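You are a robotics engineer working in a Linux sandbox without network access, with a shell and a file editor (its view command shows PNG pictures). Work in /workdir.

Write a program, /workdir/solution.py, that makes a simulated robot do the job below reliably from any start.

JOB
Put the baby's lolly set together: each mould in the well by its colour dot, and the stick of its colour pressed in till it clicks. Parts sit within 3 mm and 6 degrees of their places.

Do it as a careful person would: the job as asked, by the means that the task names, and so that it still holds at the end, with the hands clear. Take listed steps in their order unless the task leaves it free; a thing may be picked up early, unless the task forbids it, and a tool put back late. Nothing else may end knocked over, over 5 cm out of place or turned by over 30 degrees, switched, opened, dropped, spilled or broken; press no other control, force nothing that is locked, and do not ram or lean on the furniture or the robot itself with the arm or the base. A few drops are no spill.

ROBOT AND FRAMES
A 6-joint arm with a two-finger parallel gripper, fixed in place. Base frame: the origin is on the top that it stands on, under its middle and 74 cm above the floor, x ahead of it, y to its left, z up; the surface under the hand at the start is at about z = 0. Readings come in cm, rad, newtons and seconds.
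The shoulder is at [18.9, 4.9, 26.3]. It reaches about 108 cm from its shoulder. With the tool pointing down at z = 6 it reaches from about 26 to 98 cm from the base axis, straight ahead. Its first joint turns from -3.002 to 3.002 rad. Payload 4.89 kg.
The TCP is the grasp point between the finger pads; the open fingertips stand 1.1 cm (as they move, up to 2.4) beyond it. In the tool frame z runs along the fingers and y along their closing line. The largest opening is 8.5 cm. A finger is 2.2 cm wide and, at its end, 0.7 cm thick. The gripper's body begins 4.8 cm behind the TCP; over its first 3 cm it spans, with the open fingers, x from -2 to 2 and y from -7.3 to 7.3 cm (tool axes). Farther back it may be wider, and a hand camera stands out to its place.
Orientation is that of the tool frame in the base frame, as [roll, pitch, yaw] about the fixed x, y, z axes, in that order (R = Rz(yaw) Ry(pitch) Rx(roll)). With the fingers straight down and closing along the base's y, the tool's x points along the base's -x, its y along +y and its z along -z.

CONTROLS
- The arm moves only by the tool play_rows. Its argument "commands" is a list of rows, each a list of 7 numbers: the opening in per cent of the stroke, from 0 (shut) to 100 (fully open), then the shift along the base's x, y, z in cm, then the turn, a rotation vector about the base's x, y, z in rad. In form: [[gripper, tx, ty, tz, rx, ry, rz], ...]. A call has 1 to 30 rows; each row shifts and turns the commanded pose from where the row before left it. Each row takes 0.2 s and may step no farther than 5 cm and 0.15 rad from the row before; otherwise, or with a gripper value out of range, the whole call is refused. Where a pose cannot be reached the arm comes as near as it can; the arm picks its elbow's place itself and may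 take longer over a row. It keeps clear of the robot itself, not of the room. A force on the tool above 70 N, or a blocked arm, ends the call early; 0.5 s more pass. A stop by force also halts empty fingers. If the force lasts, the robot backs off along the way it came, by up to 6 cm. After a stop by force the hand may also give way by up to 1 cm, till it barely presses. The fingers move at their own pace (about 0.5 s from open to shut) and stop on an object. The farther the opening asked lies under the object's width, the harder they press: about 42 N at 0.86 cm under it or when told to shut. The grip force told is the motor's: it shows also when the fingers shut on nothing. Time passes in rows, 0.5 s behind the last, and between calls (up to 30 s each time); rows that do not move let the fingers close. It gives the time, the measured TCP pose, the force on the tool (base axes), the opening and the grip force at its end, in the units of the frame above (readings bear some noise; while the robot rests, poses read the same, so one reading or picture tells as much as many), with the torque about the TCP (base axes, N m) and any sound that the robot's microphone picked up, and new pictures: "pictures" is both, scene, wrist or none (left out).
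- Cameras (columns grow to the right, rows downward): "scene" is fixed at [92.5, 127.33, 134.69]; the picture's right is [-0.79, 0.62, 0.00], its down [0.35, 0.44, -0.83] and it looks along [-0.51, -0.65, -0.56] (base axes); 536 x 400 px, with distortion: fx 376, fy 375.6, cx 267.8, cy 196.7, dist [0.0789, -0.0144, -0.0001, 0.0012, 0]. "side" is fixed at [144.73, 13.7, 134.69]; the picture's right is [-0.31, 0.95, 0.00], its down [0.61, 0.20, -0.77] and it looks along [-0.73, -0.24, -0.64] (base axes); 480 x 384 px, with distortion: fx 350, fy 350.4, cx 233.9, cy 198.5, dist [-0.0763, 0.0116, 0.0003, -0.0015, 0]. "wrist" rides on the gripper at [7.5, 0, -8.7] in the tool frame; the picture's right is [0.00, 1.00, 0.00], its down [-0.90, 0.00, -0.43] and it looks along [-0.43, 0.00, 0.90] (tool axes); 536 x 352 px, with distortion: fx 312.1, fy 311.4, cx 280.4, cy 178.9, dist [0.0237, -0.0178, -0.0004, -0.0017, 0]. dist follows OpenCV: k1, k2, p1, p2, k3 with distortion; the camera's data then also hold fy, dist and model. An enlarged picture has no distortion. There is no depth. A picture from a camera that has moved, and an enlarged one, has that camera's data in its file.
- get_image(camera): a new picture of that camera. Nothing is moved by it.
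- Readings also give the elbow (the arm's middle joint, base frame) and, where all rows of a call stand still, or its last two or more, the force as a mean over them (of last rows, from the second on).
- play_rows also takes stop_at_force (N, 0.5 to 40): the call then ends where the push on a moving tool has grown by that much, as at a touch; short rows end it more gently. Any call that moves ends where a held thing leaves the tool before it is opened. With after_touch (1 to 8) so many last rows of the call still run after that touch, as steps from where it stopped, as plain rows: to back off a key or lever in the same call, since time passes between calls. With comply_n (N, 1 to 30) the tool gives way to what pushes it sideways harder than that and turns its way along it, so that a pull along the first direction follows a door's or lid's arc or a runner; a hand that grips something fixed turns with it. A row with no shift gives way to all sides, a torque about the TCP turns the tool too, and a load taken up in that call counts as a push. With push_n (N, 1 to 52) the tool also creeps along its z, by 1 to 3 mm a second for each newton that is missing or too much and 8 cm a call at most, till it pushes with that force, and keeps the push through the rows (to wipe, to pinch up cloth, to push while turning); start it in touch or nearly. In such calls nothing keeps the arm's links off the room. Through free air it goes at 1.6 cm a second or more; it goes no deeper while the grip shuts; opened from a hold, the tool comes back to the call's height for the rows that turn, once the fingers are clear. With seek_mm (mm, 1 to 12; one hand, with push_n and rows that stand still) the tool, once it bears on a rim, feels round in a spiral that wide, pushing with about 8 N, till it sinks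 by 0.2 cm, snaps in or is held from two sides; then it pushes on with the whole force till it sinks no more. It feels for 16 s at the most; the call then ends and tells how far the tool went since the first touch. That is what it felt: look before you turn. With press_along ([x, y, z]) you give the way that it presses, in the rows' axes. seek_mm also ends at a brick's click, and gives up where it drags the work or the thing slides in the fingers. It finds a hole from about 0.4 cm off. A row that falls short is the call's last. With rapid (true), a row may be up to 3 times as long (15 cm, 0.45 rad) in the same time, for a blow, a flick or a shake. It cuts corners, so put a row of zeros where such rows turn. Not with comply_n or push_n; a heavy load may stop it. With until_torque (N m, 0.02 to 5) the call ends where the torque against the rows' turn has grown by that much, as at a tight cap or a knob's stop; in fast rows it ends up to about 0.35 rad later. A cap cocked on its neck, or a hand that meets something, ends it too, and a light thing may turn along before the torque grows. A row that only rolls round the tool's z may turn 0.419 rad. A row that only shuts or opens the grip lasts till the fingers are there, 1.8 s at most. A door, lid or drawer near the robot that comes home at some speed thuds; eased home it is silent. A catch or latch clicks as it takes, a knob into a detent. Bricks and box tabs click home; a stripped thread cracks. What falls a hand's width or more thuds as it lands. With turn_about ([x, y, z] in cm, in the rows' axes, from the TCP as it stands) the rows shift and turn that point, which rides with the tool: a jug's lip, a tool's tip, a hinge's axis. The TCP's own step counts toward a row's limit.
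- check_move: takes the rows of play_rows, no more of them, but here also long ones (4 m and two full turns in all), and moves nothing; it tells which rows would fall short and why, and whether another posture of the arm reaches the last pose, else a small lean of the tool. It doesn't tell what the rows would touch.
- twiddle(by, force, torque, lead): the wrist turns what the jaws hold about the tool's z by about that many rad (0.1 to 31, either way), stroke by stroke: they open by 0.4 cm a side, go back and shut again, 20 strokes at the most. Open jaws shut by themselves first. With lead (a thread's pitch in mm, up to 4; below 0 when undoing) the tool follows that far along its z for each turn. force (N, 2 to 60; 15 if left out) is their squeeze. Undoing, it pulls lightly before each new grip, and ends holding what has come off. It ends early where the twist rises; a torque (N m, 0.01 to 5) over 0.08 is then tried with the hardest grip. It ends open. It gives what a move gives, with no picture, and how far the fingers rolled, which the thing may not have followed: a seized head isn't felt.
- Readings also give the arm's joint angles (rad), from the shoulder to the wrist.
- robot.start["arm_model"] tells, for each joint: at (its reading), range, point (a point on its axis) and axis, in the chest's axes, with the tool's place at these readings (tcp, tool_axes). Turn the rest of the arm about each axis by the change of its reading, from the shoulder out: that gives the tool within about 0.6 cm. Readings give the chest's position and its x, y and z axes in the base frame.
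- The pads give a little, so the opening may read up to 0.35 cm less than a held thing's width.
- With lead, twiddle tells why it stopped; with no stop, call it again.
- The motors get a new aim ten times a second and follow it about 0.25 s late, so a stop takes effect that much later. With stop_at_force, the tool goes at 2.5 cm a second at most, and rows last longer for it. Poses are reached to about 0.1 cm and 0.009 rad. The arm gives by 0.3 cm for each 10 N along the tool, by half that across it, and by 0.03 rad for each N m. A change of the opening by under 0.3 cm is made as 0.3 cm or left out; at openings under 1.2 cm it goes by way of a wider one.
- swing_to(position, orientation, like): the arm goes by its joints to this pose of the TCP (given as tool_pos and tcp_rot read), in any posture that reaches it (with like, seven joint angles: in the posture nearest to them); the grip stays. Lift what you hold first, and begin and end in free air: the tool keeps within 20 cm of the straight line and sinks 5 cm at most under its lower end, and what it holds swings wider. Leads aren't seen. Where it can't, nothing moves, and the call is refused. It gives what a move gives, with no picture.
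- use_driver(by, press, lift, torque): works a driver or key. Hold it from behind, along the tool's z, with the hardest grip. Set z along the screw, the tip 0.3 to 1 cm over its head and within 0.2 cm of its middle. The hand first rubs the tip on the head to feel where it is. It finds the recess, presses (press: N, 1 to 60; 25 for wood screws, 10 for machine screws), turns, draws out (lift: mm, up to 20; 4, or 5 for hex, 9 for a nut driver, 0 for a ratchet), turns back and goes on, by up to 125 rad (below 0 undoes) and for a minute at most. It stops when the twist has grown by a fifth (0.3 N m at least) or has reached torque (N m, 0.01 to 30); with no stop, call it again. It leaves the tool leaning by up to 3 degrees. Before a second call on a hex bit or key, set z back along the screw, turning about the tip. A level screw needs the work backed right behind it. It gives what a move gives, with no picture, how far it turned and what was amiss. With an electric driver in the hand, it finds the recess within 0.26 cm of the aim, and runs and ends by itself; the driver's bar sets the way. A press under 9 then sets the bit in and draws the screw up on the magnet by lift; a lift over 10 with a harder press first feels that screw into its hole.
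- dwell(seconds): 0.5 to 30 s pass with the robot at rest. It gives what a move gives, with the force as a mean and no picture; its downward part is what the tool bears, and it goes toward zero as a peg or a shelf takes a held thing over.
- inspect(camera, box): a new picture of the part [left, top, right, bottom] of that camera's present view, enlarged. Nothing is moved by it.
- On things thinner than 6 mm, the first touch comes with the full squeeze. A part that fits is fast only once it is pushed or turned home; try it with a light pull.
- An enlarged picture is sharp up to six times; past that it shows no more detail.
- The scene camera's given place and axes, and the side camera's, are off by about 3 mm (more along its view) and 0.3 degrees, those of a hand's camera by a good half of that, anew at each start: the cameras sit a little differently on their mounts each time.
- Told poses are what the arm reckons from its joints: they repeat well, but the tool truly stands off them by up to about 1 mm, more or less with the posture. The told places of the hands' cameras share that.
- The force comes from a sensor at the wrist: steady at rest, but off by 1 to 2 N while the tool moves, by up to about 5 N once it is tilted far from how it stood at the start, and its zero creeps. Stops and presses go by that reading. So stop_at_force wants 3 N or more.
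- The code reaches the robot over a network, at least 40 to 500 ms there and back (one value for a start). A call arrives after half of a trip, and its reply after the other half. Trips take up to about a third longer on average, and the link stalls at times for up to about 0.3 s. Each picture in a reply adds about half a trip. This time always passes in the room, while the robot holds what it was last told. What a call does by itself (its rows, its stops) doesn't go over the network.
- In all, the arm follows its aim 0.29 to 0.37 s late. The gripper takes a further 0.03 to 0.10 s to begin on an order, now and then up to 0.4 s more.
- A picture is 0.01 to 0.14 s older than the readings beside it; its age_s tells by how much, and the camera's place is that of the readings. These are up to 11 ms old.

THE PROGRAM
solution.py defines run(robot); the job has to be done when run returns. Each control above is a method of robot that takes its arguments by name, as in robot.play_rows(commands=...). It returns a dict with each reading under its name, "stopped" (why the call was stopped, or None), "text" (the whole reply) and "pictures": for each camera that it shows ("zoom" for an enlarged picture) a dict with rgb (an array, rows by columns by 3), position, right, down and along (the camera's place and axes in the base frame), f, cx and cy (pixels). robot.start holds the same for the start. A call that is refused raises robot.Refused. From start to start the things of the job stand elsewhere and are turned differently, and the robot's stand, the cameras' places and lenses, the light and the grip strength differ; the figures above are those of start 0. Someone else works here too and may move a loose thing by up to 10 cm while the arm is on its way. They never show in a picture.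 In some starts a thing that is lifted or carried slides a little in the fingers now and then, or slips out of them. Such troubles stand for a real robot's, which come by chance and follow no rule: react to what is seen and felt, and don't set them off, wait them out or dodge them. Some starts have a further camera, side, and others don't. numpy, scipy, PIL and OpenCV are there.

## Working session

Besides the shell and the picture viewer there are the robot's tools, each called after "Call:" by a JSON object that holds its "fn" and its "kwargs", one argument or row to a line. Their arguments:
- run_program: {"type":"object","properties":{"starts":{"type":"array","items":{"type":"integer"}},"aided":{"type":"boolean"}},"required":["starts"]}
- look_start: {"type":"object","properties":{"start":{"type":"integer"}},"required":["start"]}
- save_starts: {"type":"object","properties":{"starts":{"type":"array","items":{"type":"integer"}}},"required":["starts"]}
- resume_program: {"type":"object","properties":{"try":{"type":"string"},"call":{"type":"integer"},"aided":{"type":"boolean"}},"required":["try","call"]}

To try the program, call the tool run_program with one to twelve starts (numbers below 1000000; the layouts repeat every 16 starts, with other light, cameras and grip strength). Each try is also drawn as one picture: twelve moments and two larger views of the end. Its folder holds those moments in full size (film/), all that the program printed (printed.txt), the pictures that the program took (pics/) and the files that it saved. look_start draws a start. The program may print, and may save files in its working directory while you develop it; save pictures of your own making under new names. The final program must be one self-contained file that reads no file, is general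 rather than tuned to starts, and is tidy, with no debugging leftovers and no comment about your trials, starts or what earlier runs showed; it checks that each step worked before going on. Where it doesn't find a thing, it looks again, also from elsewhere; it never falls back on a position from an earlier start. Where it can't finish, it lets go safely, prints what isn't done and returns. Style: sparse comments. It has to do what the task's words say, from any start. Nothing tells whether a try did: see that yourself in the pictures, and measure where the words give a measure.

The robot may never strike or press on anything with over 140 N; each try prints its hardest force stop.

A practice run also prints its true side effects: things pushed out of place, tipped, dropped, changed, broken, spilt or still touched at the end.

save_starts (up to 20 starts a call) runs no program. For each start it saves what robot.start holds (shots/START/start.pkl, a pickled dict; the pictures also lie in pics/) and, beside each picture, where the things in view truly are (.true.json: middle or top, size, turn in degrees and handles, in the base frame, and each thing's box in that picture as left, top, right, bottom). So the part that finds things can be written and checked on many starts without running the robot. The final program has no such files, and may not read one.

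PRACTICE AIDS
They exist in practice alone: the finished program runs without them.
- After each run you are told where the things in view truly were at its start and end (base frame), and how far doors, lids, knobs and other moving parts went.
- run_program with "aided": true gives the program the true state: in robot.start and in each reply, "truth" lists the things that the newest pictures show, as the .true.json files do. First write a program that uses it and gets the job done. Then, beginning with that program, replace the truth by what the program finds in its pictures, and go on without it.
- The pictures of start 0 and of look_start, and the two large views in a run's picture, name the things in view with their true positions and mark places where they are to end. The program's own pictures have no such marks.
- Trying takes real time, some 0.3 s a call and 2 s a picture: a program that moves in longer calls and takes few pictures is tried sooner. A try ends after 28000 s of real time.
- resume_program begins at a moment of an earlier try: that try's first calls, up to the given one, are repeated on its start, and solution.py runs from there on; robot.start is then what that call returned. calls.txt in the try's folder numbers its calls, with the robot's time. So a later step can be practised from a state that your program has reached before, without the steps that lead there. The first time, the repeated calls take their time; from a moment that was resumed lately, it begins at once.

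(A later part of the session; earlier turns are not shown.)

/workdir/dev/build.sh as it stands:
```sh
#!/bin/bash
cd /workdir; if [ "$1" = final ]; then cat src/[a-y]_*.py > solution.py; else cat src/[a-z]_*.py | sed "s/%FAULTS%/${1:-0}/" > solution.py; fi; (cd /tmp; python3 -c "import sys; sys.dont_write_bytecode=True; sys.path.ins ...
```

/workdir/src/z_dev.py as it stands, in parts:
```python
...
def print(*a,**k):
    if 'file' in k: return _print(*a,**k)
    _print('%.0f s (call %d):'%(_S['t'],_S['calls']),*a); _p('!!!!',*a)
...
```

```bash
cd /workdir; cat src/d_job.py; cat src/z_dev.py
```

```text
SAFE = 12.5
SURVEY_HEIGHT = 42
HALF_TURN = pose([0, 0, 0], turn('z', np.pi))
LEANS = np.radians((-70, -62, -55, -45, -35, -25, -12, 0, 12, 25, 32, 40, 48, 55, 62, 70))
ENGAGED = 2.8
PRESS_LIMIT = 35

# hold: height of the pads' grip; widths: across the faces and across the edges; lean: the best slant of the hand
Kind = namedtuple('Kind', 'body seated depth hold widths squeeze lean')
KINDS = {'mould': Kind(MOULD, MOULD_TOP, MOULD_HEIGHT, -0.75, (2.7, 4.0), 0.3, 0.0),
         'stick': Kind(STICK, LOLLY, BLADE, 2.3, (1.2, 2.6), 0.9, 0.44)}
Grasp = namedtuple('Grasp', 'tool width')


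class Part:
    def __init__(self, colour, name):
        self.colour, self.name, self.kind = colour, name, KINDS[name]
        self.pose = self.shape = self.perch = self.last_seen = None
        self.done = self.clicked = False

    def __str__(self):
        return f'{self.colour} {self.name}'

    @property
    def seated(self):
        return self.pose is not None and self.shape is self.kind.seated

    def lies(self, shape, frame):
        self.shape, self.pose, self.last_seen = shape, frame, frame[:3, 3]
        if shape is STICK_TOP and abs(frame[2, 3] - RACK_TOP) < 0.6 and tilt(frame) < 0.15:
            self.perch = frame


def misfit(frame, place):
    """How far a part is shifted and turned from a place; half a turn makes no difference."""
    gaps = [difference(place @ flip, frame) for flip in (np.eye(4), HALF_TURN)]
    return np.linalg.norm(gaps[0][:3]), min(np.linalg.norm(gap[3:]) for gap in gaps)


def lowest(shape, frame):
    return carry(frame, np.vstack(shape))[:, 2].min()


def viewpoint(point, bearing, lean, distance):
    """The tool pose from which the camera sees a point a little above the fingers."""
    axes = attitude(bearing, lean)
    sight = axes @ [-np.sin(CAMERA_TILT - 0.15), 0, np.cos(CAMERA_TILT - 0.15)]
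    return pose(point - distance * sight - axes @ CAMERA, axes)


def plausible(tool):
    return np.linalg.norm(wrist_of(tool)) > 24 and 0.1 < winding(tool)[1] < 2 * np.pi - 0.1


class Job:
    def __init__(self, robot):
        self.robot = robot
        self.arm = Arm(robot)
        self.mount = np.zeros(6)
        self.stand = self.slots = None
        self.leaflet = []
        self.parts = [Part(colour, name) for colour in COLOURS for name in KINDS]
        self.held = self.grip = self.origin = None

    # What is known

    def place(self, part):
        return self.stand @ pose([self.slots[part.colour] * PITCH, -DOT_OFFSET, SEAT - STAND_TOP])

    def within(self, part, frame, shift, angle):
        return bool(np.all(np.less(misfit(frame, self.place(part)), (shift, angle))))

    def twin(self, part):
        return next(other for other in self.parts if other.colour == part.colour and other is not part)

    def lookalikes(self, part, shape=None):
        """Known things of the part's colour, given the shape that it shows."""
        twin = self.twin(part)
        things = [(DOT, self.stand @ pose([self.slots[part.colour] * PITCH, 0, 0]))]
        if shape is part.kind.seated or twin.seated:
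            things.append((WELL, self.place(part)))
        if twin.pose is not None and not (shape is part.kind.seated and twin.seated):
            things.append((twin.shape, twin.pose))
        return things

    def obstacles(self, part):
        things = [(TABLE, np.eye(4)), (STAND, self.stand)]
        things += [(RACK, other.perch) for other in self.parts if other.perch is not None]
        things += [(other.shape, other.pose) for other in self.parts if other is not part and other.pose is not None]
        return [solid for thing in things for solid in solids(*thing)]

    def outline(self):
        load = [carry(self.grip, piece) for piece in self.held.kind.body] if self.held else []
        return hand_shape(max(self.arm.opening, self.arm.width)) + load

    # Moving

    def raised(self, tool, level):
        return shifted(tool, UP * max(0, level - lowest(self.outline(), tool)))

    def route(self, start, goal, level, *pace):
        up, over = self.raised(start, level), self.raised(goal, level)
        return line(start, up, *pace) + sweep(up, over, *pace) + line(over, goal, *pace)

    def attains(self, poses, level=SAFE):
        return self.arm.reaches(self.route(self.arm.aim, poses[0], level, 12, 0.45) + poses[1:])

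    def way(self, goal, room=0.5):
        """A path above the parts and clear of the leaflet, or None."""
        start, outline = self.arm.aim, self.outline()
        if not plausible(goal) or clearance(outline, [goal], self.leaflet) < room:
            return None
        wanted = min(3.0, clearance(outline, [start, goal], self.leaflet) - 0.3)
        for level in (SAFE, SAFE + 6, SAFE + 12, LEAFLET_HEIGHT + 4):
            path = self.route(start, goal, level)
            if clearance(outline, path, self.leaflet) >= wanted and self.attains([goal], level):
                return path
        return None

    def go(self, goal, room=0.5):
        """Move to a pose if there is a way to it."""
        path = self.way(goal, room)
        if path:
            self.must(self.arm.follow(path))
            self.arm.settle()
        return bool(path)

    def travel(self, *goals):
        if not any(self.go(goal) for goal in goals):
            raise Trouble('there is no way to there')

    def must(self, arrived):
        self.feel()
        if not arrived:
            raise Trouble('the arm was stopped')

    def feel(self):
        if self.held and self.arm.width < self.arm.opening + 0.1:
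            part, self.held = self.held, None
            part.last_seen = self.arm.tool[:3, 3]
            raise Trouble(f'the {part} slipped out')

    def let_go(self):
        self.arm.grip(min(STROKE, self.arm.width + 0.7))
        self.held = None

    def withdraw(self):
        if not self.held:
            self.arm.slide(backed(self.arm.aim, np.clip(SAFE - self.arm.aim[2, 3], 0, 5)), 1.5)
        self.arm.slide(self.raised(self.arm.aim, SAFE), 1.5)

    # Looking

    def look(self):
        picture = self.robot.get_image(camera='wrist')['pictures']['wrist']
        return View(picture, self.arm.tool, self.arm.width, self.mount)

    def look_from(self, goals):
        return [self.look() for goal in goals if self.go(goal, 3)]

    def overviews(self, azimuths, radius=53):
        return self.look_from(pose(np.r_[FIRST_AXIS + radius * np.array([np.cos(azimuth), np.sin(azimuth)]), SURVEY_HEIGHT],
                                   attitude(azimuth + np.pi / 2, -CAMERA_TILT)) for azimuth in np.radians(azimuths))

    def survey(self):
        self.must(self.arm.slide(shifted(self.arm.aim, UP * max(0, SURVEY_HEIGHT - self.arm.aim[2, 3]))))
        self.arm.opening = 1.5
        views = []
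        for azimuths, radius in (((-80, -60, -40, -20, 0, 20), 53), ((40, 60), 53), ((30, 0, -30, -60, -95), 42)):
            views += self.overviews(azimuths, radius)
            found = find_stand(views)
            if found:
                self.stand, self.slots = found
                self.sort_out(self.parts, lambda part: find_parts(views, part.colour, RESTS[part.name][:1]))
                if all(part.pose is not None for part in self.parts):
                    break
        if not found:
            raise Trouble('the stand is not in sight')
        leaflet = find_leaflet(views)
        if leaflet.score > 60:
            self.leaflet = solids(LEAFLET, leaflet.pose)
        self.parts.sort(key=lambda part: -self.slots[part.colour])
        return views

    def sort_out(self, parts, finds_of):
        """Give each spot to the part whose shape fits it best."""
        for part in parts:
            part.pose = part.perch = None
        finds = [(find, part) for part in parts for find in finds_of(part) if find.score > 0.66]
        for find, part in sorted(finds, key=lambda pair: -pair[0].score):
            twin = self.twin(part)
            apart = twin.pose is None or misfit(find.pose, twin.pose)[0] > 3.5
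            if part.pose is None and (apart or find.shape is part.kind.seated):
                part.lies(find.shape, find.pose)

    def calibrate(self, views):
        front = heading(self.stand[:, 1])
        stations = ((0, -0.44, 34), (1.3, -0.3, 30), (0, 0.35, 26), (-1.2, -0.2, 30), (0, -0.2, 21))
        views = views + self.look_from(viewpoint(self.stand[:3, 3], front + side, lean, distance)
                                       for side, lean, distance in stations)
        mount, error = calibrate(views, self.stand, self.slots)
        views[-1].remount(mount)
        if error > 0.05 or not self.track_stand(views[-1]):
            raise Trouble('the views of the stand disagree')
        self.mount = mount

    def set_stand(self, frame):
        for part in self.parts:
            if part.seated:
                part.pose = frame @ np.linalg.inv(self.stand) @ part.pose
        self.stand = frame

    def track_stand(self, view):
        spots = stand_dots(view, self.stand, self.slots, 0.8)
        if len({colour for colour, _ in spots}) < 3:
            return False
        frame, error = row_frame(spots, self.slots)
        if error < 0.12:
            self.set_stand(frame)
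        return error < 0.12

    def see_stand(self, slot):
        """A view that shows the dots about a place in the row."""
        stations = [(0, -0.1), (0, -0.4), (0.8, -0.3), (-0.8, -0.3), (np.pi, -0.2)]
        for attempt in range(3):
            middle, front = carry(self.stand, [np.clip(slot, -1, 1) * PITCH, 0, 0]), heading(self.stand[:, 1])
            self.travel(*(self.raised(viewpoint(middle, front + side, lean, 23), SAFE) for side, lean in stations[attempt:]))
            view = self.look()
            if self.track_stand(view):
                return view
            self.seek_stand()
        raise Trouble('the dots are not in sight')

    def seek_stand(self):
        views, azimuth = [], np.degrees(heading(self.stand[:2, 3] - FIRST_AXIS))
        for offset in (-15, -30, 0, -45, 15):
            views += self.overviews([azimuth + offset])
            found = find_stand(views)
            if found and found[1] == self.slots:
                return self.set_stand(found[0])

    def finds(self, part, views):
        """Where the views may show a part, be it loose or in its well."""
        shape = part.kind.seated
        finds = find_parts(views, part.colour, RESTS[part.name], self.lookalikes(part))
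        if part.name == 'mould' or self.twin(part).seated:
            finds.append(Find(shape, *refit(views, part.colour, shape, self.place(part), self.lookalikes(part, shape))))
        return finds

    def gone(self, part, views):
        scores = [Sighting(view, part.colour, self.lookalikes(part)).agreement(part.shape, part.pose) for view in views]
        return max((score for score in scores if score is not None), default=1) < 0.4

    def seek(self, part):
        """Look round where a part was last seen, then all over; others that have moved are found anew with it."""
        self.arm.opening = 1.5
        for near in (True, False):
            if near and part.last_seen is not None:
                spot = part.last_seen * [1, 1, 0]
                views = self.look_from(viewpoint(spot, heading(spot[:2] - FIRST_AXIS) + side, -0.3, 42) for side in (2, 3.1, 4.2))
            else:
                views = self.overviews((-85, -65, -45, -25, -5, 15, 35), 46 if near else 56)
            lost = [other for other in self.parts if other.pose is None or not other.seated and self.gone(other, views)]
            self.sort_out(lost, lambda other: self.finds(other, views))
            if part.pose is not None:
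                return
        part.last_seen = None
        raise Trouble(f'the {part} is not in sight')

    def refit(self, part, view):
        return refit([view], part.colour, part.shape, part.pose, self.lookalikes(part, part.shape))

    def remeasure(self, part, view):
        """Fit a resting part anew; how far it is from where it was thought to be."""
        result = self.refit(part, view)
        if result.score < 0.7:
            part.pose = None
            raise Trouble(f'the {part} is not where it was')
        shift, angle = misfit(result.pose, part.pose)
        part.lies(part.shape, result.pose)
        return shift + 2 * angle

    def check_grip(self, view):
        """Fit the held part anew; how far it has slid in the fingers."""
        part, before = self.held, view.tool @ self.grip
        result = measure_held(view, part.colour, part.kind.body, before, self.lookalikes(part))
        shift, angle = misfit(result.pose, before)
        if result.score < 0.75 or (shift < 0.2 and angle < 0.035):
            return 0
        self.grip = np.linalg.inv(view.tool) @ result.pose
        return shift + part.kind.depth * angle

    def inspect(self, part, view):
        """Make sure that a part is home, from a second viewpoint if the first leaves doubt."""
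        result = self.refit(part, view)
        if result.score < 0.7 or not self.within(part, result.pose, 0.3, 0.1):
            part.done = False
            self.remeasure(part, self.see_stand(self.slots[part.colour]))
            if not self.within(part, part.pose, 0.3, 0.1):
                raise Trouble(f'the {part} is not in its place')
        part.done = True

    # Handling

    def delivery(self, part, grip, width):
        """The way round in which the hand has room to bring a part home, or None."""
        hand, obstacles, options = hand_shape(width + 0.7), self.obstacles(part), []
        for flip in (np.eye(4), HALF_TURN):
            tool = self.place(part) @ flip @ np.linalg.inv(grip)
            poses = [shifted(tool, UP * z) for z in (10, 4, 0)]
            swept = poses + [backed(tool, 7)]
            if plausible(tool) and clearance(hand, swept, obstacles) > 0.05 and clearance(hand, swept, self.leaflet) > 1.5:
                options.append((-tool[:3, 0] @ self.stand[:3, 1], flip, poses + [shifted(tool, -0.7 * UP)]))
        for spare, (_, flip, poses) in itertools.product((1.5, 0), sorted(options, key=lambda option: option[0])):
            if self.attains([drawn_in(frame, spare) for frame in poses]):
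                return flip
        return None

    def grasps(self, part):
        """Ways to take a part, the handiest first."""
        kind, options = part.kind, []
        for quarter, lean in itertools.product(range(4), LEANS):
            edgewise = quarter % 2 == 0
            width = kind.widths[edgewise]
            tool = part.pose @ backed(pose(UP * kind.hold, attitude(quarter * np.pi / 2, lean)), PAD)
            lift = max(0, lowest(kind.body, part.pose) + 0.3 - lowest(finger_shape(width)[:2], tool))
            tool, slant = shifted(tool, UP * lift), np.arccos(-tool[2, 2])
            room = clearance(hand_shape(4), [tool, backed(tool, 10)], self.leaflet, 5)
            if slant < 1.05 and abs(tool[2, 1]) < 0.4 and room > 1 and plausible(tool):
                # The camera sees a held stick's blade only where the hand leans its way.
                cost = abs(lean - kind.lean) + 0.6 * (lean < kind.lean - 0.05 and kind.lean > 0) + 0.7 * edgewise
                cost += lift + max(0, slant - 0.7) + 0.15 * (5 - room) + 0.05 * abs(winding(tool)[1] - np.pi)
                options.append((cost, Grasp(np.linalg.inv(part.pose) @ tool, width)))
        return [grasp for _, grasp in sorted(options, key=lambda option: option[0])]

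    def approach(self, part):
        """Go before a part for the handiest grasp that has room at both ends of the carry."""
        obstacles = self.obstacles(part)
        for grasp in self.grasps(part):
            tool = part.pose @ grasp.tool
            poses = [backed(tool, back) for back in (10, 7, 4.5, 2, 0)] + [shifted(tool, UP * z) for z in (4, 8, 12)]
            gap = next((gap for gap in (1.6, 1.2, 0.9) if clearance(hand_shape(grasp.width + gap), poses, obstacles) > 0.1), 0)
            if (gap and self.attains([drawn_in(frame, 0.15) for frame in poses[::2]])
                    and self.delivery(part, np.linalg.inv(grasp.tool), grasp.width) is not None):
                self.arm.opening = grasp.width + gap
                if self.go(poses[0]):
                    return grasp
        raise Trouble(f'there is no room to grasp the {part}')

    def pick(self, part):
        arm = self.arm
        for _ in range(3):
            grasp = self.approach(part)
            if self.remeasure(part, self.look()) < 1.2:
                break
        for back, allowed in ((4.5, 0.8), (0, 0.6)):
            self.must(arm.slide(backed(part.pose @ grasp.tool, back), 0.5, stop_at_force=5))
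            arm.settle()
            if self.remeasure(part, self.look()) > allowed:
                raise Trouble(f'the {part} has moved')
        self.must(arm.slide(part.pose @ grasp.tool))
        arm.clasp(grasp.width, part.kind.squeeze)
        if abs(arm.width - grasp.width) > 0.25:
            self.let_go()
            raise Trouble(f'the fingers missed the {part}')
        self.held, self.grip, self.origin, part.pose = part, np.linalg.inv(grasp.tool), part.pose, None

    def set_down(self, shape, frame):
        part = self.held
        self.let_go()
        part.lies(shape, frame)
        self.must(self.arm.slide(backed(self.arm.aim, 7), 1.5))

    def put_back(self):
        """Set the held part down where it came from or, with no way there, on what is below it."""
        arm = self.arm
        if self.go(self.raised(self.origin @ np.linalg.inv(self.grip), SAFE)):
            self.check_grip(self.look())
            self.go(self.raised(self.origin @ np.linalg.inv(self.grip), SAFE))
        arm.slide(shifted(arm.aim, -UP * lowest(self.outline(), arm.aim)), 0.4, stop_at_force=4)
        self.feel()
        self.set_down(self.held.shape, arm.tool @ self.grip)

    def deliver(self, part):
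        arm = self.arm
        self.must(arm.slide(self.raised(arm.aim, SAFE), 1.5))
        self.see_stand(self.slots[part.colour])

        def above(height):
            return shifted(self.place(part) @ flip @ np.linalg.inv(self.grip), UP * height)

        for _ in range(3):
            flip = self.delivery(part, self.grip, arm.width)
            if flip is None:
                raise Trouble(f'there is no room to bring the {part} home')
            self.travel(above(SAFE + part.kind.depth - SEAT))
            view = self.look()
            self.track_stand(view)
            if self.check_grip(view) < 0.8:
                break
        if part.name == 'mould':
            self.seat(above)
        else:
            self.must(arm.slide(above(BLADE + 1), 0.5, stop_at_force=4))
            self.must(arm.slide(above(ENGAGED), 0.4, stop_at_force=4))
            self.press(ENGAGED)

    def seat(self, above):
        arm = self.arm
        self.must(arm.slide(above(4.2), 0.5, stop_at_force=4))
        view = self.look()
        self.track_stand(view)
        self.check_grip(view)
        self.must(arm.slide(above(3.8), 0.4, stop_at_force=4))
        arm.slide(above(-0.6), 0.25, stop_at_force=4)
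        self.feel()
        if arm.tool[2, 3] > above(0.8)[2, 3]:
            raise Trouble('the mould did not go into its well')
        self.set_down(MOULD_TOP, self.place(self.held))

    def press(self, height):
        """Push the held stick down, step by step, till it clicks. Drawing it back would lift the mould."""
        arm, part = self.arm, self.held
        rest, push, moving, arm.heard = arm.force[2], 0, True, ''
        while moving and not arm.heard and height > -2 and push < PRESS_LIMIT:
            step = 0.45 if height > 0.7 and push < 12 else 0.2
            height -= step
            moving = arm.slide(shifted(arm.aim, -step * UP), 0.15)
            push = arm.force[2] - rest
        arm.slide(shifted(arm.aim, UP * max(0, arm.tool[2, 3] - arm.aim[2, 3])))
        self.set_down(LOLLY, self.place(part))
        part.clicked |= 'snap' in arm.heard or 'click' in arm.heard
        if not part.clicked:
            raise Trouble('the stick did not click')

    def handle(self, part):
        if not self.held:
            if part.pose is None:
                self.seek(part)
            if part.seated and self.within(part, part.pose, 0.3, 0.1) and (part.name == 'mould' or part.clicked):
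                return self.inspect(part, self.look())
            self.pick(part)
        if part.shape is LOLLY and self.within(part, self.arm.tool @ self.grip, 1, 0.15):
            self.press(0.7)
        else:
            self.deliver(part)
        self.inspect(part, self.look())

    def attempt(self, topic, step):
        """Run a step; if it fails, say why and draw the hand clear."""
        try:
            step()
            return True
        except Trouble as trouble:
            print(f'{topic}: {trouble}')
            self.withdraw()
            return False

    def fit_in(self, part):
        for attempt in range(6):
            if self.attempt(part, lambda: self.handle(part)):
                return
            if self.held and attempt % 3 == 2:
                self.attempt(part, self.put_back)

    def review(self):
        view = self.see_stand(0)
        for part in self.parts:
            if part.done and (part.name == 'stick' or not self.twin(part).seated):
                self.attempt(part, lambda: self.inspect(part, view))

    def work(self):
        if not any(self.attempt('survey', lambda: self.calibrate(self.survey())) for _ in range(3)):
            return
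        for _ in range(2):
            for part in self.parts:
                if not self.held and not part.done and (part.name == 'mould' or self.twin(part).done):
                    self.fit_in(part)
            if self.held:
                self.attempt(self.held, self.put_back)
            self.attempt('review', self.review)
            if all(part.done for part in self.parts):
                return


def run(robot):
    job = Job(robot)
    job.work()
    left = [str(part) for part in job.parts if not part.done]
    print('Not done: ' + ', '.join(left) if left else 'The lolly set is put together.')


# ---- development tracer (never part of the final file)
import pickle as _pk, sys as _sys, time as _time, traceback as _tb
_log=open('trace.txt','w'); _S={'n':0,'truth':{},'job':None,'t':0,'calls':0}
def _p(*a):
    print('%6.1f'%_S['t'],*a,file=_log); _log.flush()
_print=print
def print(*a,**k):
    if 'file' in k: return _print(*a,**k)
    _print('%.0f s (call %d):'%(_S['t'],_S['calls']),*a); _p('!!!!',*a)
def _f(x,n=2): return '['+' '.join('%.*f'%(n,v) for v in np.ravel(x))+']'
def _caller():
    f=_sys._getframe(2); out=[]
    while f and len(out)<2:
        if f.f_code.co_name not in('follow','slide','grip','reaches','must','look','_look','look_from','<genexpr>','_measure','measure','refit','go','<listcomp>','<lambda>','attains') : out.append(f.f_code.co_name)
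        f=f.f_back
    return '<'.join(out)
class _Proxy:
    def __init__(s,r): s.r=r; s.start=r.start; s.Refused=r.Refused
    def __getattr__(s,name):
        def call(**k):
            rep=getattr(s.r,name)(**k); _S['calls']+=1; _S['rep']=rep
            for t in rep.get('truth') or []:
                o=_S['truth'].get(t['name']); j=_S['job']
                if o and np.linalg.norm(np.subtract(o['centre'],t['centre']))>.25 and not (j.held and t['name']==j.held.colour+' lolly '+j.held.name):
                    _p('   MOVED',t['name'],o['centre'],o.get('yaw'),o.get('tilt'),'->',t['centre'],t.get('yaw'),t.get('tilt'))
                _S['truth'][t['name']]=t
            if name=='check_move':
                if 'every row is in reach' not in rep['text']: _p('#%d'%_S['calls'],'check',_caller(),len(k['commands']),rep['text'][:200].replace('\n',' | '))
            elif 'tool_pos' in rep:
                _S['t']=rep['time']
                extra=[l for l in rep['text'].split('\n') if l.split(':')[0] not in('time','tool_pos','tcp_rot','contact_force','moment','grip_width','grasp_force','joint angles','elbow','chest position','chest axes','mean force') and not l.startswith('joints allow')]
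                _p('#%d'%_S['calls'],_caller(),len(k.get('commands',[])),_f(rep['tool_pos']),'F',_f(rep['contact_force'],1),'M',_f(rep['moment']),'w',rep['grip_width'],rep['grasp_force'],'j7',rep['joint angles'][6],' | '.join(extra)[:260])
            return rep
        return call
_look0=Job.look
def _look(self):
    v=_look0(self); _S['n']+=1; r=dict(_S['rep']); r['arm']={k:x for k,x in self.arm.state.items() if k not in('pictures','truth')}
    r['mount']=self.mount; r['stand']=self.stand; r['grip']=self.grip if self.held else None; r['held']=str(self.held)
    _pk.dump(r,open('v%03d.pkl'%_S['n'],'wb')); _p('#%d'%_S['calls'],'LOOK v%03d'%_S['n'],_caller(),'drift',_f(difference(self.arm.aim,self.arm.tool)[:3]),'bearing %.0f slant %.0f'%(np.degrees(heading(v.tool[:,1])+np.pi/2),np.degrees(np.arccos(-v.tool[2,2]))))
    if self.held:
        t=next((t for t in r.get('truth') or [] if t['name']==self.held.colour+' lolly '+self.held.name),None)
        if t:
            q=carry(np.linalg.inv(v.tool),t['centre']); key=(str(self.held),id(self.origin))
            if _S.get('key')!=key: _S['key']=key; _S['rel']=carry(self.grip,[0,0,-3.1 if self.held.name=='mould' else -.5])
            if np.linalg.norm(q-_S['rel'])>.33: _p('   SLID',self.held,_f(_S['rel']),'->',_f(q),'true tilt',t['tilt'],'thought %.0f'%np.degrees(tilt(v.tool@self.grip)))
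            _S['rel']=q
    return v
Job.look=_look
def _desc(colour,name,T):
    c=carry(T,[0,0,-3.1 if name=='mould' else -.5]); t=_S['truth'].get(colour+' lolly '+name)
    s='%s yaw %.1f tilt %.1f'%(_f(c),np.degrees(heading(T[:,0])),np.degrees(tilt(T)))
    if t: s+=' | err %s yaw %.1f true tilt %s'%(_f(c-t['centre']),(np.degrees(heading(T[:,0]))-t['yaw']+90)%180-90,t['tilt'])
    return s
_measure0=measure
def measure(views,colour,shape,start,slack,*a,**k):
    r=_measure0(views,colour,shape,start,slack,*a,**k); who=_caller()
    if not who.startswith('find_parts'):
        name='mould' if shape is MOULD or shape is MOULD_TOP else 'stick'
        _p('     fit',who,colour,name,'score %.2f'%r.score,_desc(colour,name,r.pose),'moved',_f(misfit(r.pose,start),3))
    return r
_mh0=measure_held
def measure_held(view,colour,shape,start,known):
    r=_mh0(view,colour,shape,start,known); name='mould' if shape is MOULD else 'stick'
    _p('     fit',_caller(),colour,name,'score %.2f'%r.score,_desc(colour,name,r.pose),'slide',_f(np.kron(np.eye(2),view.tool[:3,:3].T)@difference(start,r.pose),2))
    return r
_fp0=find_parts
def find_parts(views,colour,rests,*a,**k):
    F=_fp0(views,colour,rests,*a,**k); name='mould' if rests[0].shape is MOULD else 'stick'
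    for f in F[:2 if len(rests)==1 else 4]: _p('     find',colour,name,'%.2f'%f.score,_desc(colour,name,f.pose))
    return F
_ts0=Job.track_stand
def _ts(self,view):
    old=self.stand; ok=_ts0(self,view); _p('     stand',ok,len(stand_dots(view,self.stand,self.slots,.8)),_f(carry(self.stand,[0,-3.1,0])),'%.2f'%np.degrees(heading(self.stand[:,0])),'shift',_f(difference(old,self.stand)[[0,1,5]],3),'mount',_f(self.mount[:3])); return ok
Job.track_stand=_ts
_init0=Job.__init__
def _init(self,robot): _S['job']=self; _init0(self,robot)
Job.__init__=_init
FAULTS=%FAULTS%
_follow0=Arm.follow
def _follow(self,poses,**o):
    j=_S['job']
    if 'rng' not in _S:
        _S['rng']=np.random.default_rng(int(self.robot.start['pictures']['wrist']['rgb'].sum()))
        _S['plan']={str(j.parts[i]):_S['rng'].random() for i in _S['rng'].choice(10,FAULTS,replace=False)}
    f=_sys._getframe(1)
    if j.held and str(j.held) in _S['plan'] and f.f_code.co_name=='go' and f.f_back.f_back.f_back.f_code.co_name=='see_stand':
        u=_S['plan'].pop(str(j.held)); k=int(round(u*len(poses))); keep=self.opening
        if k: _follow0(self,poses[:k],**o)
        self.opening=self.width+1; _follow0(self,[self.aim]*3); self.opening=keep; _follow0(self,[self.aim]*3)
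        _p('DROP',j.held,'%.2f'%u); return False
    return _follow0(self,poses,**o)
Arm.follow=_follow
_run0=run
def run(robot):
    try: _run0(_Proxy(robot))
    except Exception: _p(_tb.format_exc()); raise
    _p('cpu %.1f'%_time.process_time())
```

```bash
cd /workdir; cp -r src old/src_016; python3 - <<'E'
import re
p='src/d_job.py'; s=open(p).read()
s=s.replace("""        if self.held and self.arm.width < self.arm.opening + 0.1:
""","""        if self.held and self.arm.state['grasp_force'] < 1.5 and self.arm.width < self.clasped - 0.1 or \\
                self.held and self.arm.width < self.clasped - 0.45:
""")
print(s.count('self.clasped'))
E
grep -h "pick" runs/015*/*/trace.txt 2>/dev/null | head -5; ls runs | tail -5; ls runs/$(ls runs | tail -1)
```

```text
2
015_start900137
016_start0
016_start1
016_start2
016_start3
calls.txt
film
film.png
pics
printed.txt
solution.py
trace.txt
v001.pkl
v002.pkl
v003.pkl
v004.pkl
v005.pkl
v006.pkl
v007.pkl
v008.pkl
v009.pkl
v010.pkl
v011.pkl
v012.pkl
v013.pkl
v014.pkl
v015.pkl
v016.pkl
v017.pkl
v018.pkl
v019.pkl
v020.pkl
v021.pkl
v022.pkl
v023.pkl
v024.pkl
v025.pkl
v026.pkl
v027.pkl
v028.pkl
v029.pkl
v030.pkl
v031.pkl
v032.pkl
v033.pkl
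v034.pkl
v035.pkl
v036.pkl
v037.pkl
v038.pkl
v039.pkl
v040.pkl
v041.pkl
v042.pkl
v043.pkl
v044.pkl
v045.pkl
v046.pkl
v047.pkl
v048.pkl
v049.pkl
v050.pkl
v051.pkl
v052.pkl
v053.pkl
v054.pkl
v055.pkl
v056.pkl
v057.pkl
v058.pkl
v059.pkl
v060.pkl
v061.pkl
v062.pkl
v063.pkl
v064.pkl
v065.pkl
v066.pkl
v067.pkl
v068.pkl
v069.pkl
v070.pkl
v071.pkl
v072.pkl
v073.pkl
v074.pkl
v075.pkl
v076.pkl
v077.pkl
v078.pkl
v079.pkl
v080.pkl
v081.pkl
v082.pkl
v083.pkl
v084.pkl
v085.pkl
v086.pkl
v087.pkl
v088.pkl
v089.pkl
v090.pkl
v091.pkl
v092.pkl
v093.pkl
v094.pkl
v095.pkl
v096.pkl
v097.pkl
v098.pkl
v099.pkl
v100.pkl
v101.pkl
```

```bash
cd /workdir; grep -n -B4 -A6 "DROP" runs/016_start0/trace.txt | cut -c1-200 | head -60; grep -h " clasp<" runs/016_start*/trace.txt | cut -c1-160 | head -40; df -h /workdir | tail -1
```

```text
88- 110.0 #75 _follow<deliver 8 [16.16 -37.64 20.43] F [-0.6 -0.1 -0.1] M [-0.01 -0.09 -0.07] w 1.21 31.5 j7 1.883 
89- 113.2 #77 _follow<travel 10 [39.55 -27.94 19.98] F [-0.8 0.2 -0.4] M [-0.04 -0.11 0.01] w 1.21 31.1 j7 1.215 
90- 115.0 #78 _follow<travel 3 [39.54 -27.95 19.97] F [-0.9 0.3 -0.1] M [-0.05 -0.13 0.00] w 2.2 0.1 j7 1.215 heard: thud
91- 116.8 #79 _follow<travel 3 [39.54 -27.95 19.97] F [-0.9 0.2 0.0] M [-0.04 -0.13 0.00] w 0.35 0.0 j7 1.215 
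92: 116.8 DROP red stick 0.62
93- 116.8 !!!! red stick: the red stick slipped out
94- 117.9 #80 _follow<withdraw 1 [39.54 -27.95 19.97] F [-0.7 0.3 -0.3] M [-0.06 -0.10 0.00] w 0.35 0.0 j7 1.215 
95- 119.1 #81 _follow<withdraw 1 [39.54 -27.95 19.97] F [-0.8 0.4 0.0] M [-0.07 -0.12 0.00] w 0.35 0.0 j7 1.215 
96- 121.8 #83 _follow<seek 6 [38.25 -32.64 31.49] F [-0.5 -0.2 -0.2] M [0.03 -0.07 -0.02] w 1.47 0.1 j7 0.623 
97- 121.8 #84 LOOK v022 seek<handle drift [-0.01 -0.01 0.01] bearing 75 slant 17
98- 125.7 #86 _follow<seek 11 [43.15 -31.14 31.44] F [-0.9 -0.5 -0.1] M [0.03 -0.14 -0.07] w 1.47 0.1 j7 -0.201 
--
250- 310.7 #211 _follow<travel 3 [21.00 -30.90 20.29] F [-0.6 -0.3 0.1] M [0.01 -0.09 -0.06] w 1.21 30.2 j7 1.752 
251- 310.7    MOVED red lolly stick [38.5, -35.4, 2.6] -28.0 109 -> [43.8, -32.6, 1.9] -53.0 109
252- 312.4 #212 _follow<travel 3 [20.99 -30.91 20.29] F [-0.6 -0.6 0.2] M [0.05 -0.09 -0.06] w 2.16 0.0 j7 1.749 heard: thud
253- 314.1 #213 _follow<travel 3 [20.99 -30.91 20.29] F [-0.5 -0.5 0.3] M [0.04 -0.08 -0.06] w 0.35 0.1 j7 1.749 
254: 314.1 DROP green stick 0.18
255- 314.1 !!!! green stick: the green stick slipped out
256- 315.3 #214 _follow<withdraw 1 [20.99 -30.91 20.29] F [-0.4 -0.4 0.4] M [0.02 -0.08 -0.06] w 0.35 0.1 j7 1.749 
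257- 316.4 #215 _follow<withdraw 1 [20.99 -30.91 20.29] F [-0.5 -0.5 0.4] M [0.03 -0.09 -0.07] w 0.35 0.1 j7 1.749 
258- 319.9 #217 _follow<seek 10 [17.93 -34.67 31.45] F [-0.7 -0.6 -0.3] M [0.10 -0.10 0.00] w 1.47 0.0 j7 0.518 
259- 319.9 #218 LOOK v049 seek<handle drift [0.02 -0.02 -0.01] bearing 50 slant 17
260- 323.8 #220 _follow<seek 11 [22.91 -35.32 31.48] F [-1.5 -0.6 -0.1] M [0.05 -0.21 -0.09] w 1.47 0.2 j7 -0.251 
--
302- 365.8 #246 _follow<deliver 9 [72.40 -30.88 19.10] F [-0.4 -0.5 -0.1] M [0.06 -0.06 0.00] w 2.64 19.8 j7 0.778 
303- 368.9 #248 _follow<travel 9 [44.40 -23.39 19.21] F [-0.2 0.0 0.2] M [-0.01 -0.02 0.00] w 2.64 20.5 j7 0.668 
304- 370.7 #249 _follow<travel 3 [44.40 -23.39 19.20] F [0.1 0.1 0.1] M [-0.03 0.01 0.00] w 3.67 0.1 j7 0.668 
305- 372.4 #250 _follow<travel 3 [44.40 -23.39 19.19] F [-0.2 0.2 0.0] M [-0.03 -0.04 0.00] w 2.35 0.0 j7 0.668 
306: 372.4 DROP blue mould 0.78
307- 372.4 !!!! blue mould: the blue mould slipped out
308- 373.6 #251 _follow<withdraw 1 [44.40 -23.39 19.20] F [-0.3 -0.2 0.1] M [0.02 -0.05 0.00] w 2.35 0.1 j7 0.668 
309- 374.7 #252 _follow<withdraw 1 [44.40 -23.39 19.19] F [-0.3 0.3 0.1] M [-0.04 -0.04 0.00] w 2.35 0.0 j7 0.668 
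310- 377.4 #254 _follow<seek 6 [43.81 -28.18 31.49] F [-0.7 -0.5 -0.5] M [0.07 -0.09 -0.04] w 1.47 0.2 j7 0.634 
311- 377.4 #255 LOOK v055 seek<handle drift [-0.01 0.02 0.01] bearing 83 slant 17
312- 381.3 #257 _follow<seek 11 [48.39 -26.07 31.46] F [-1.2 -0.4 0.4] M [0.02 -0.18 -0.07] w 1.47 0.0 j7 -0.199 
/dev/vda        252G  4.2G   77G   6% /
```

```bash
cd /workdir; python3 - <<'E'
p='src/d_job.py'; s=open(p).read()
s=s.replace("if self.held and self.arm.width < self.arm.opening + 0.1:","if self.held and self.arm.state['grasp_force'] < 1.5:")
open(p,'w').write(s)
E
dev/build.sh; grep -n "FAULTS=" solution.py
```

```text
1326 solution.py
1307:FAULTS=0
```

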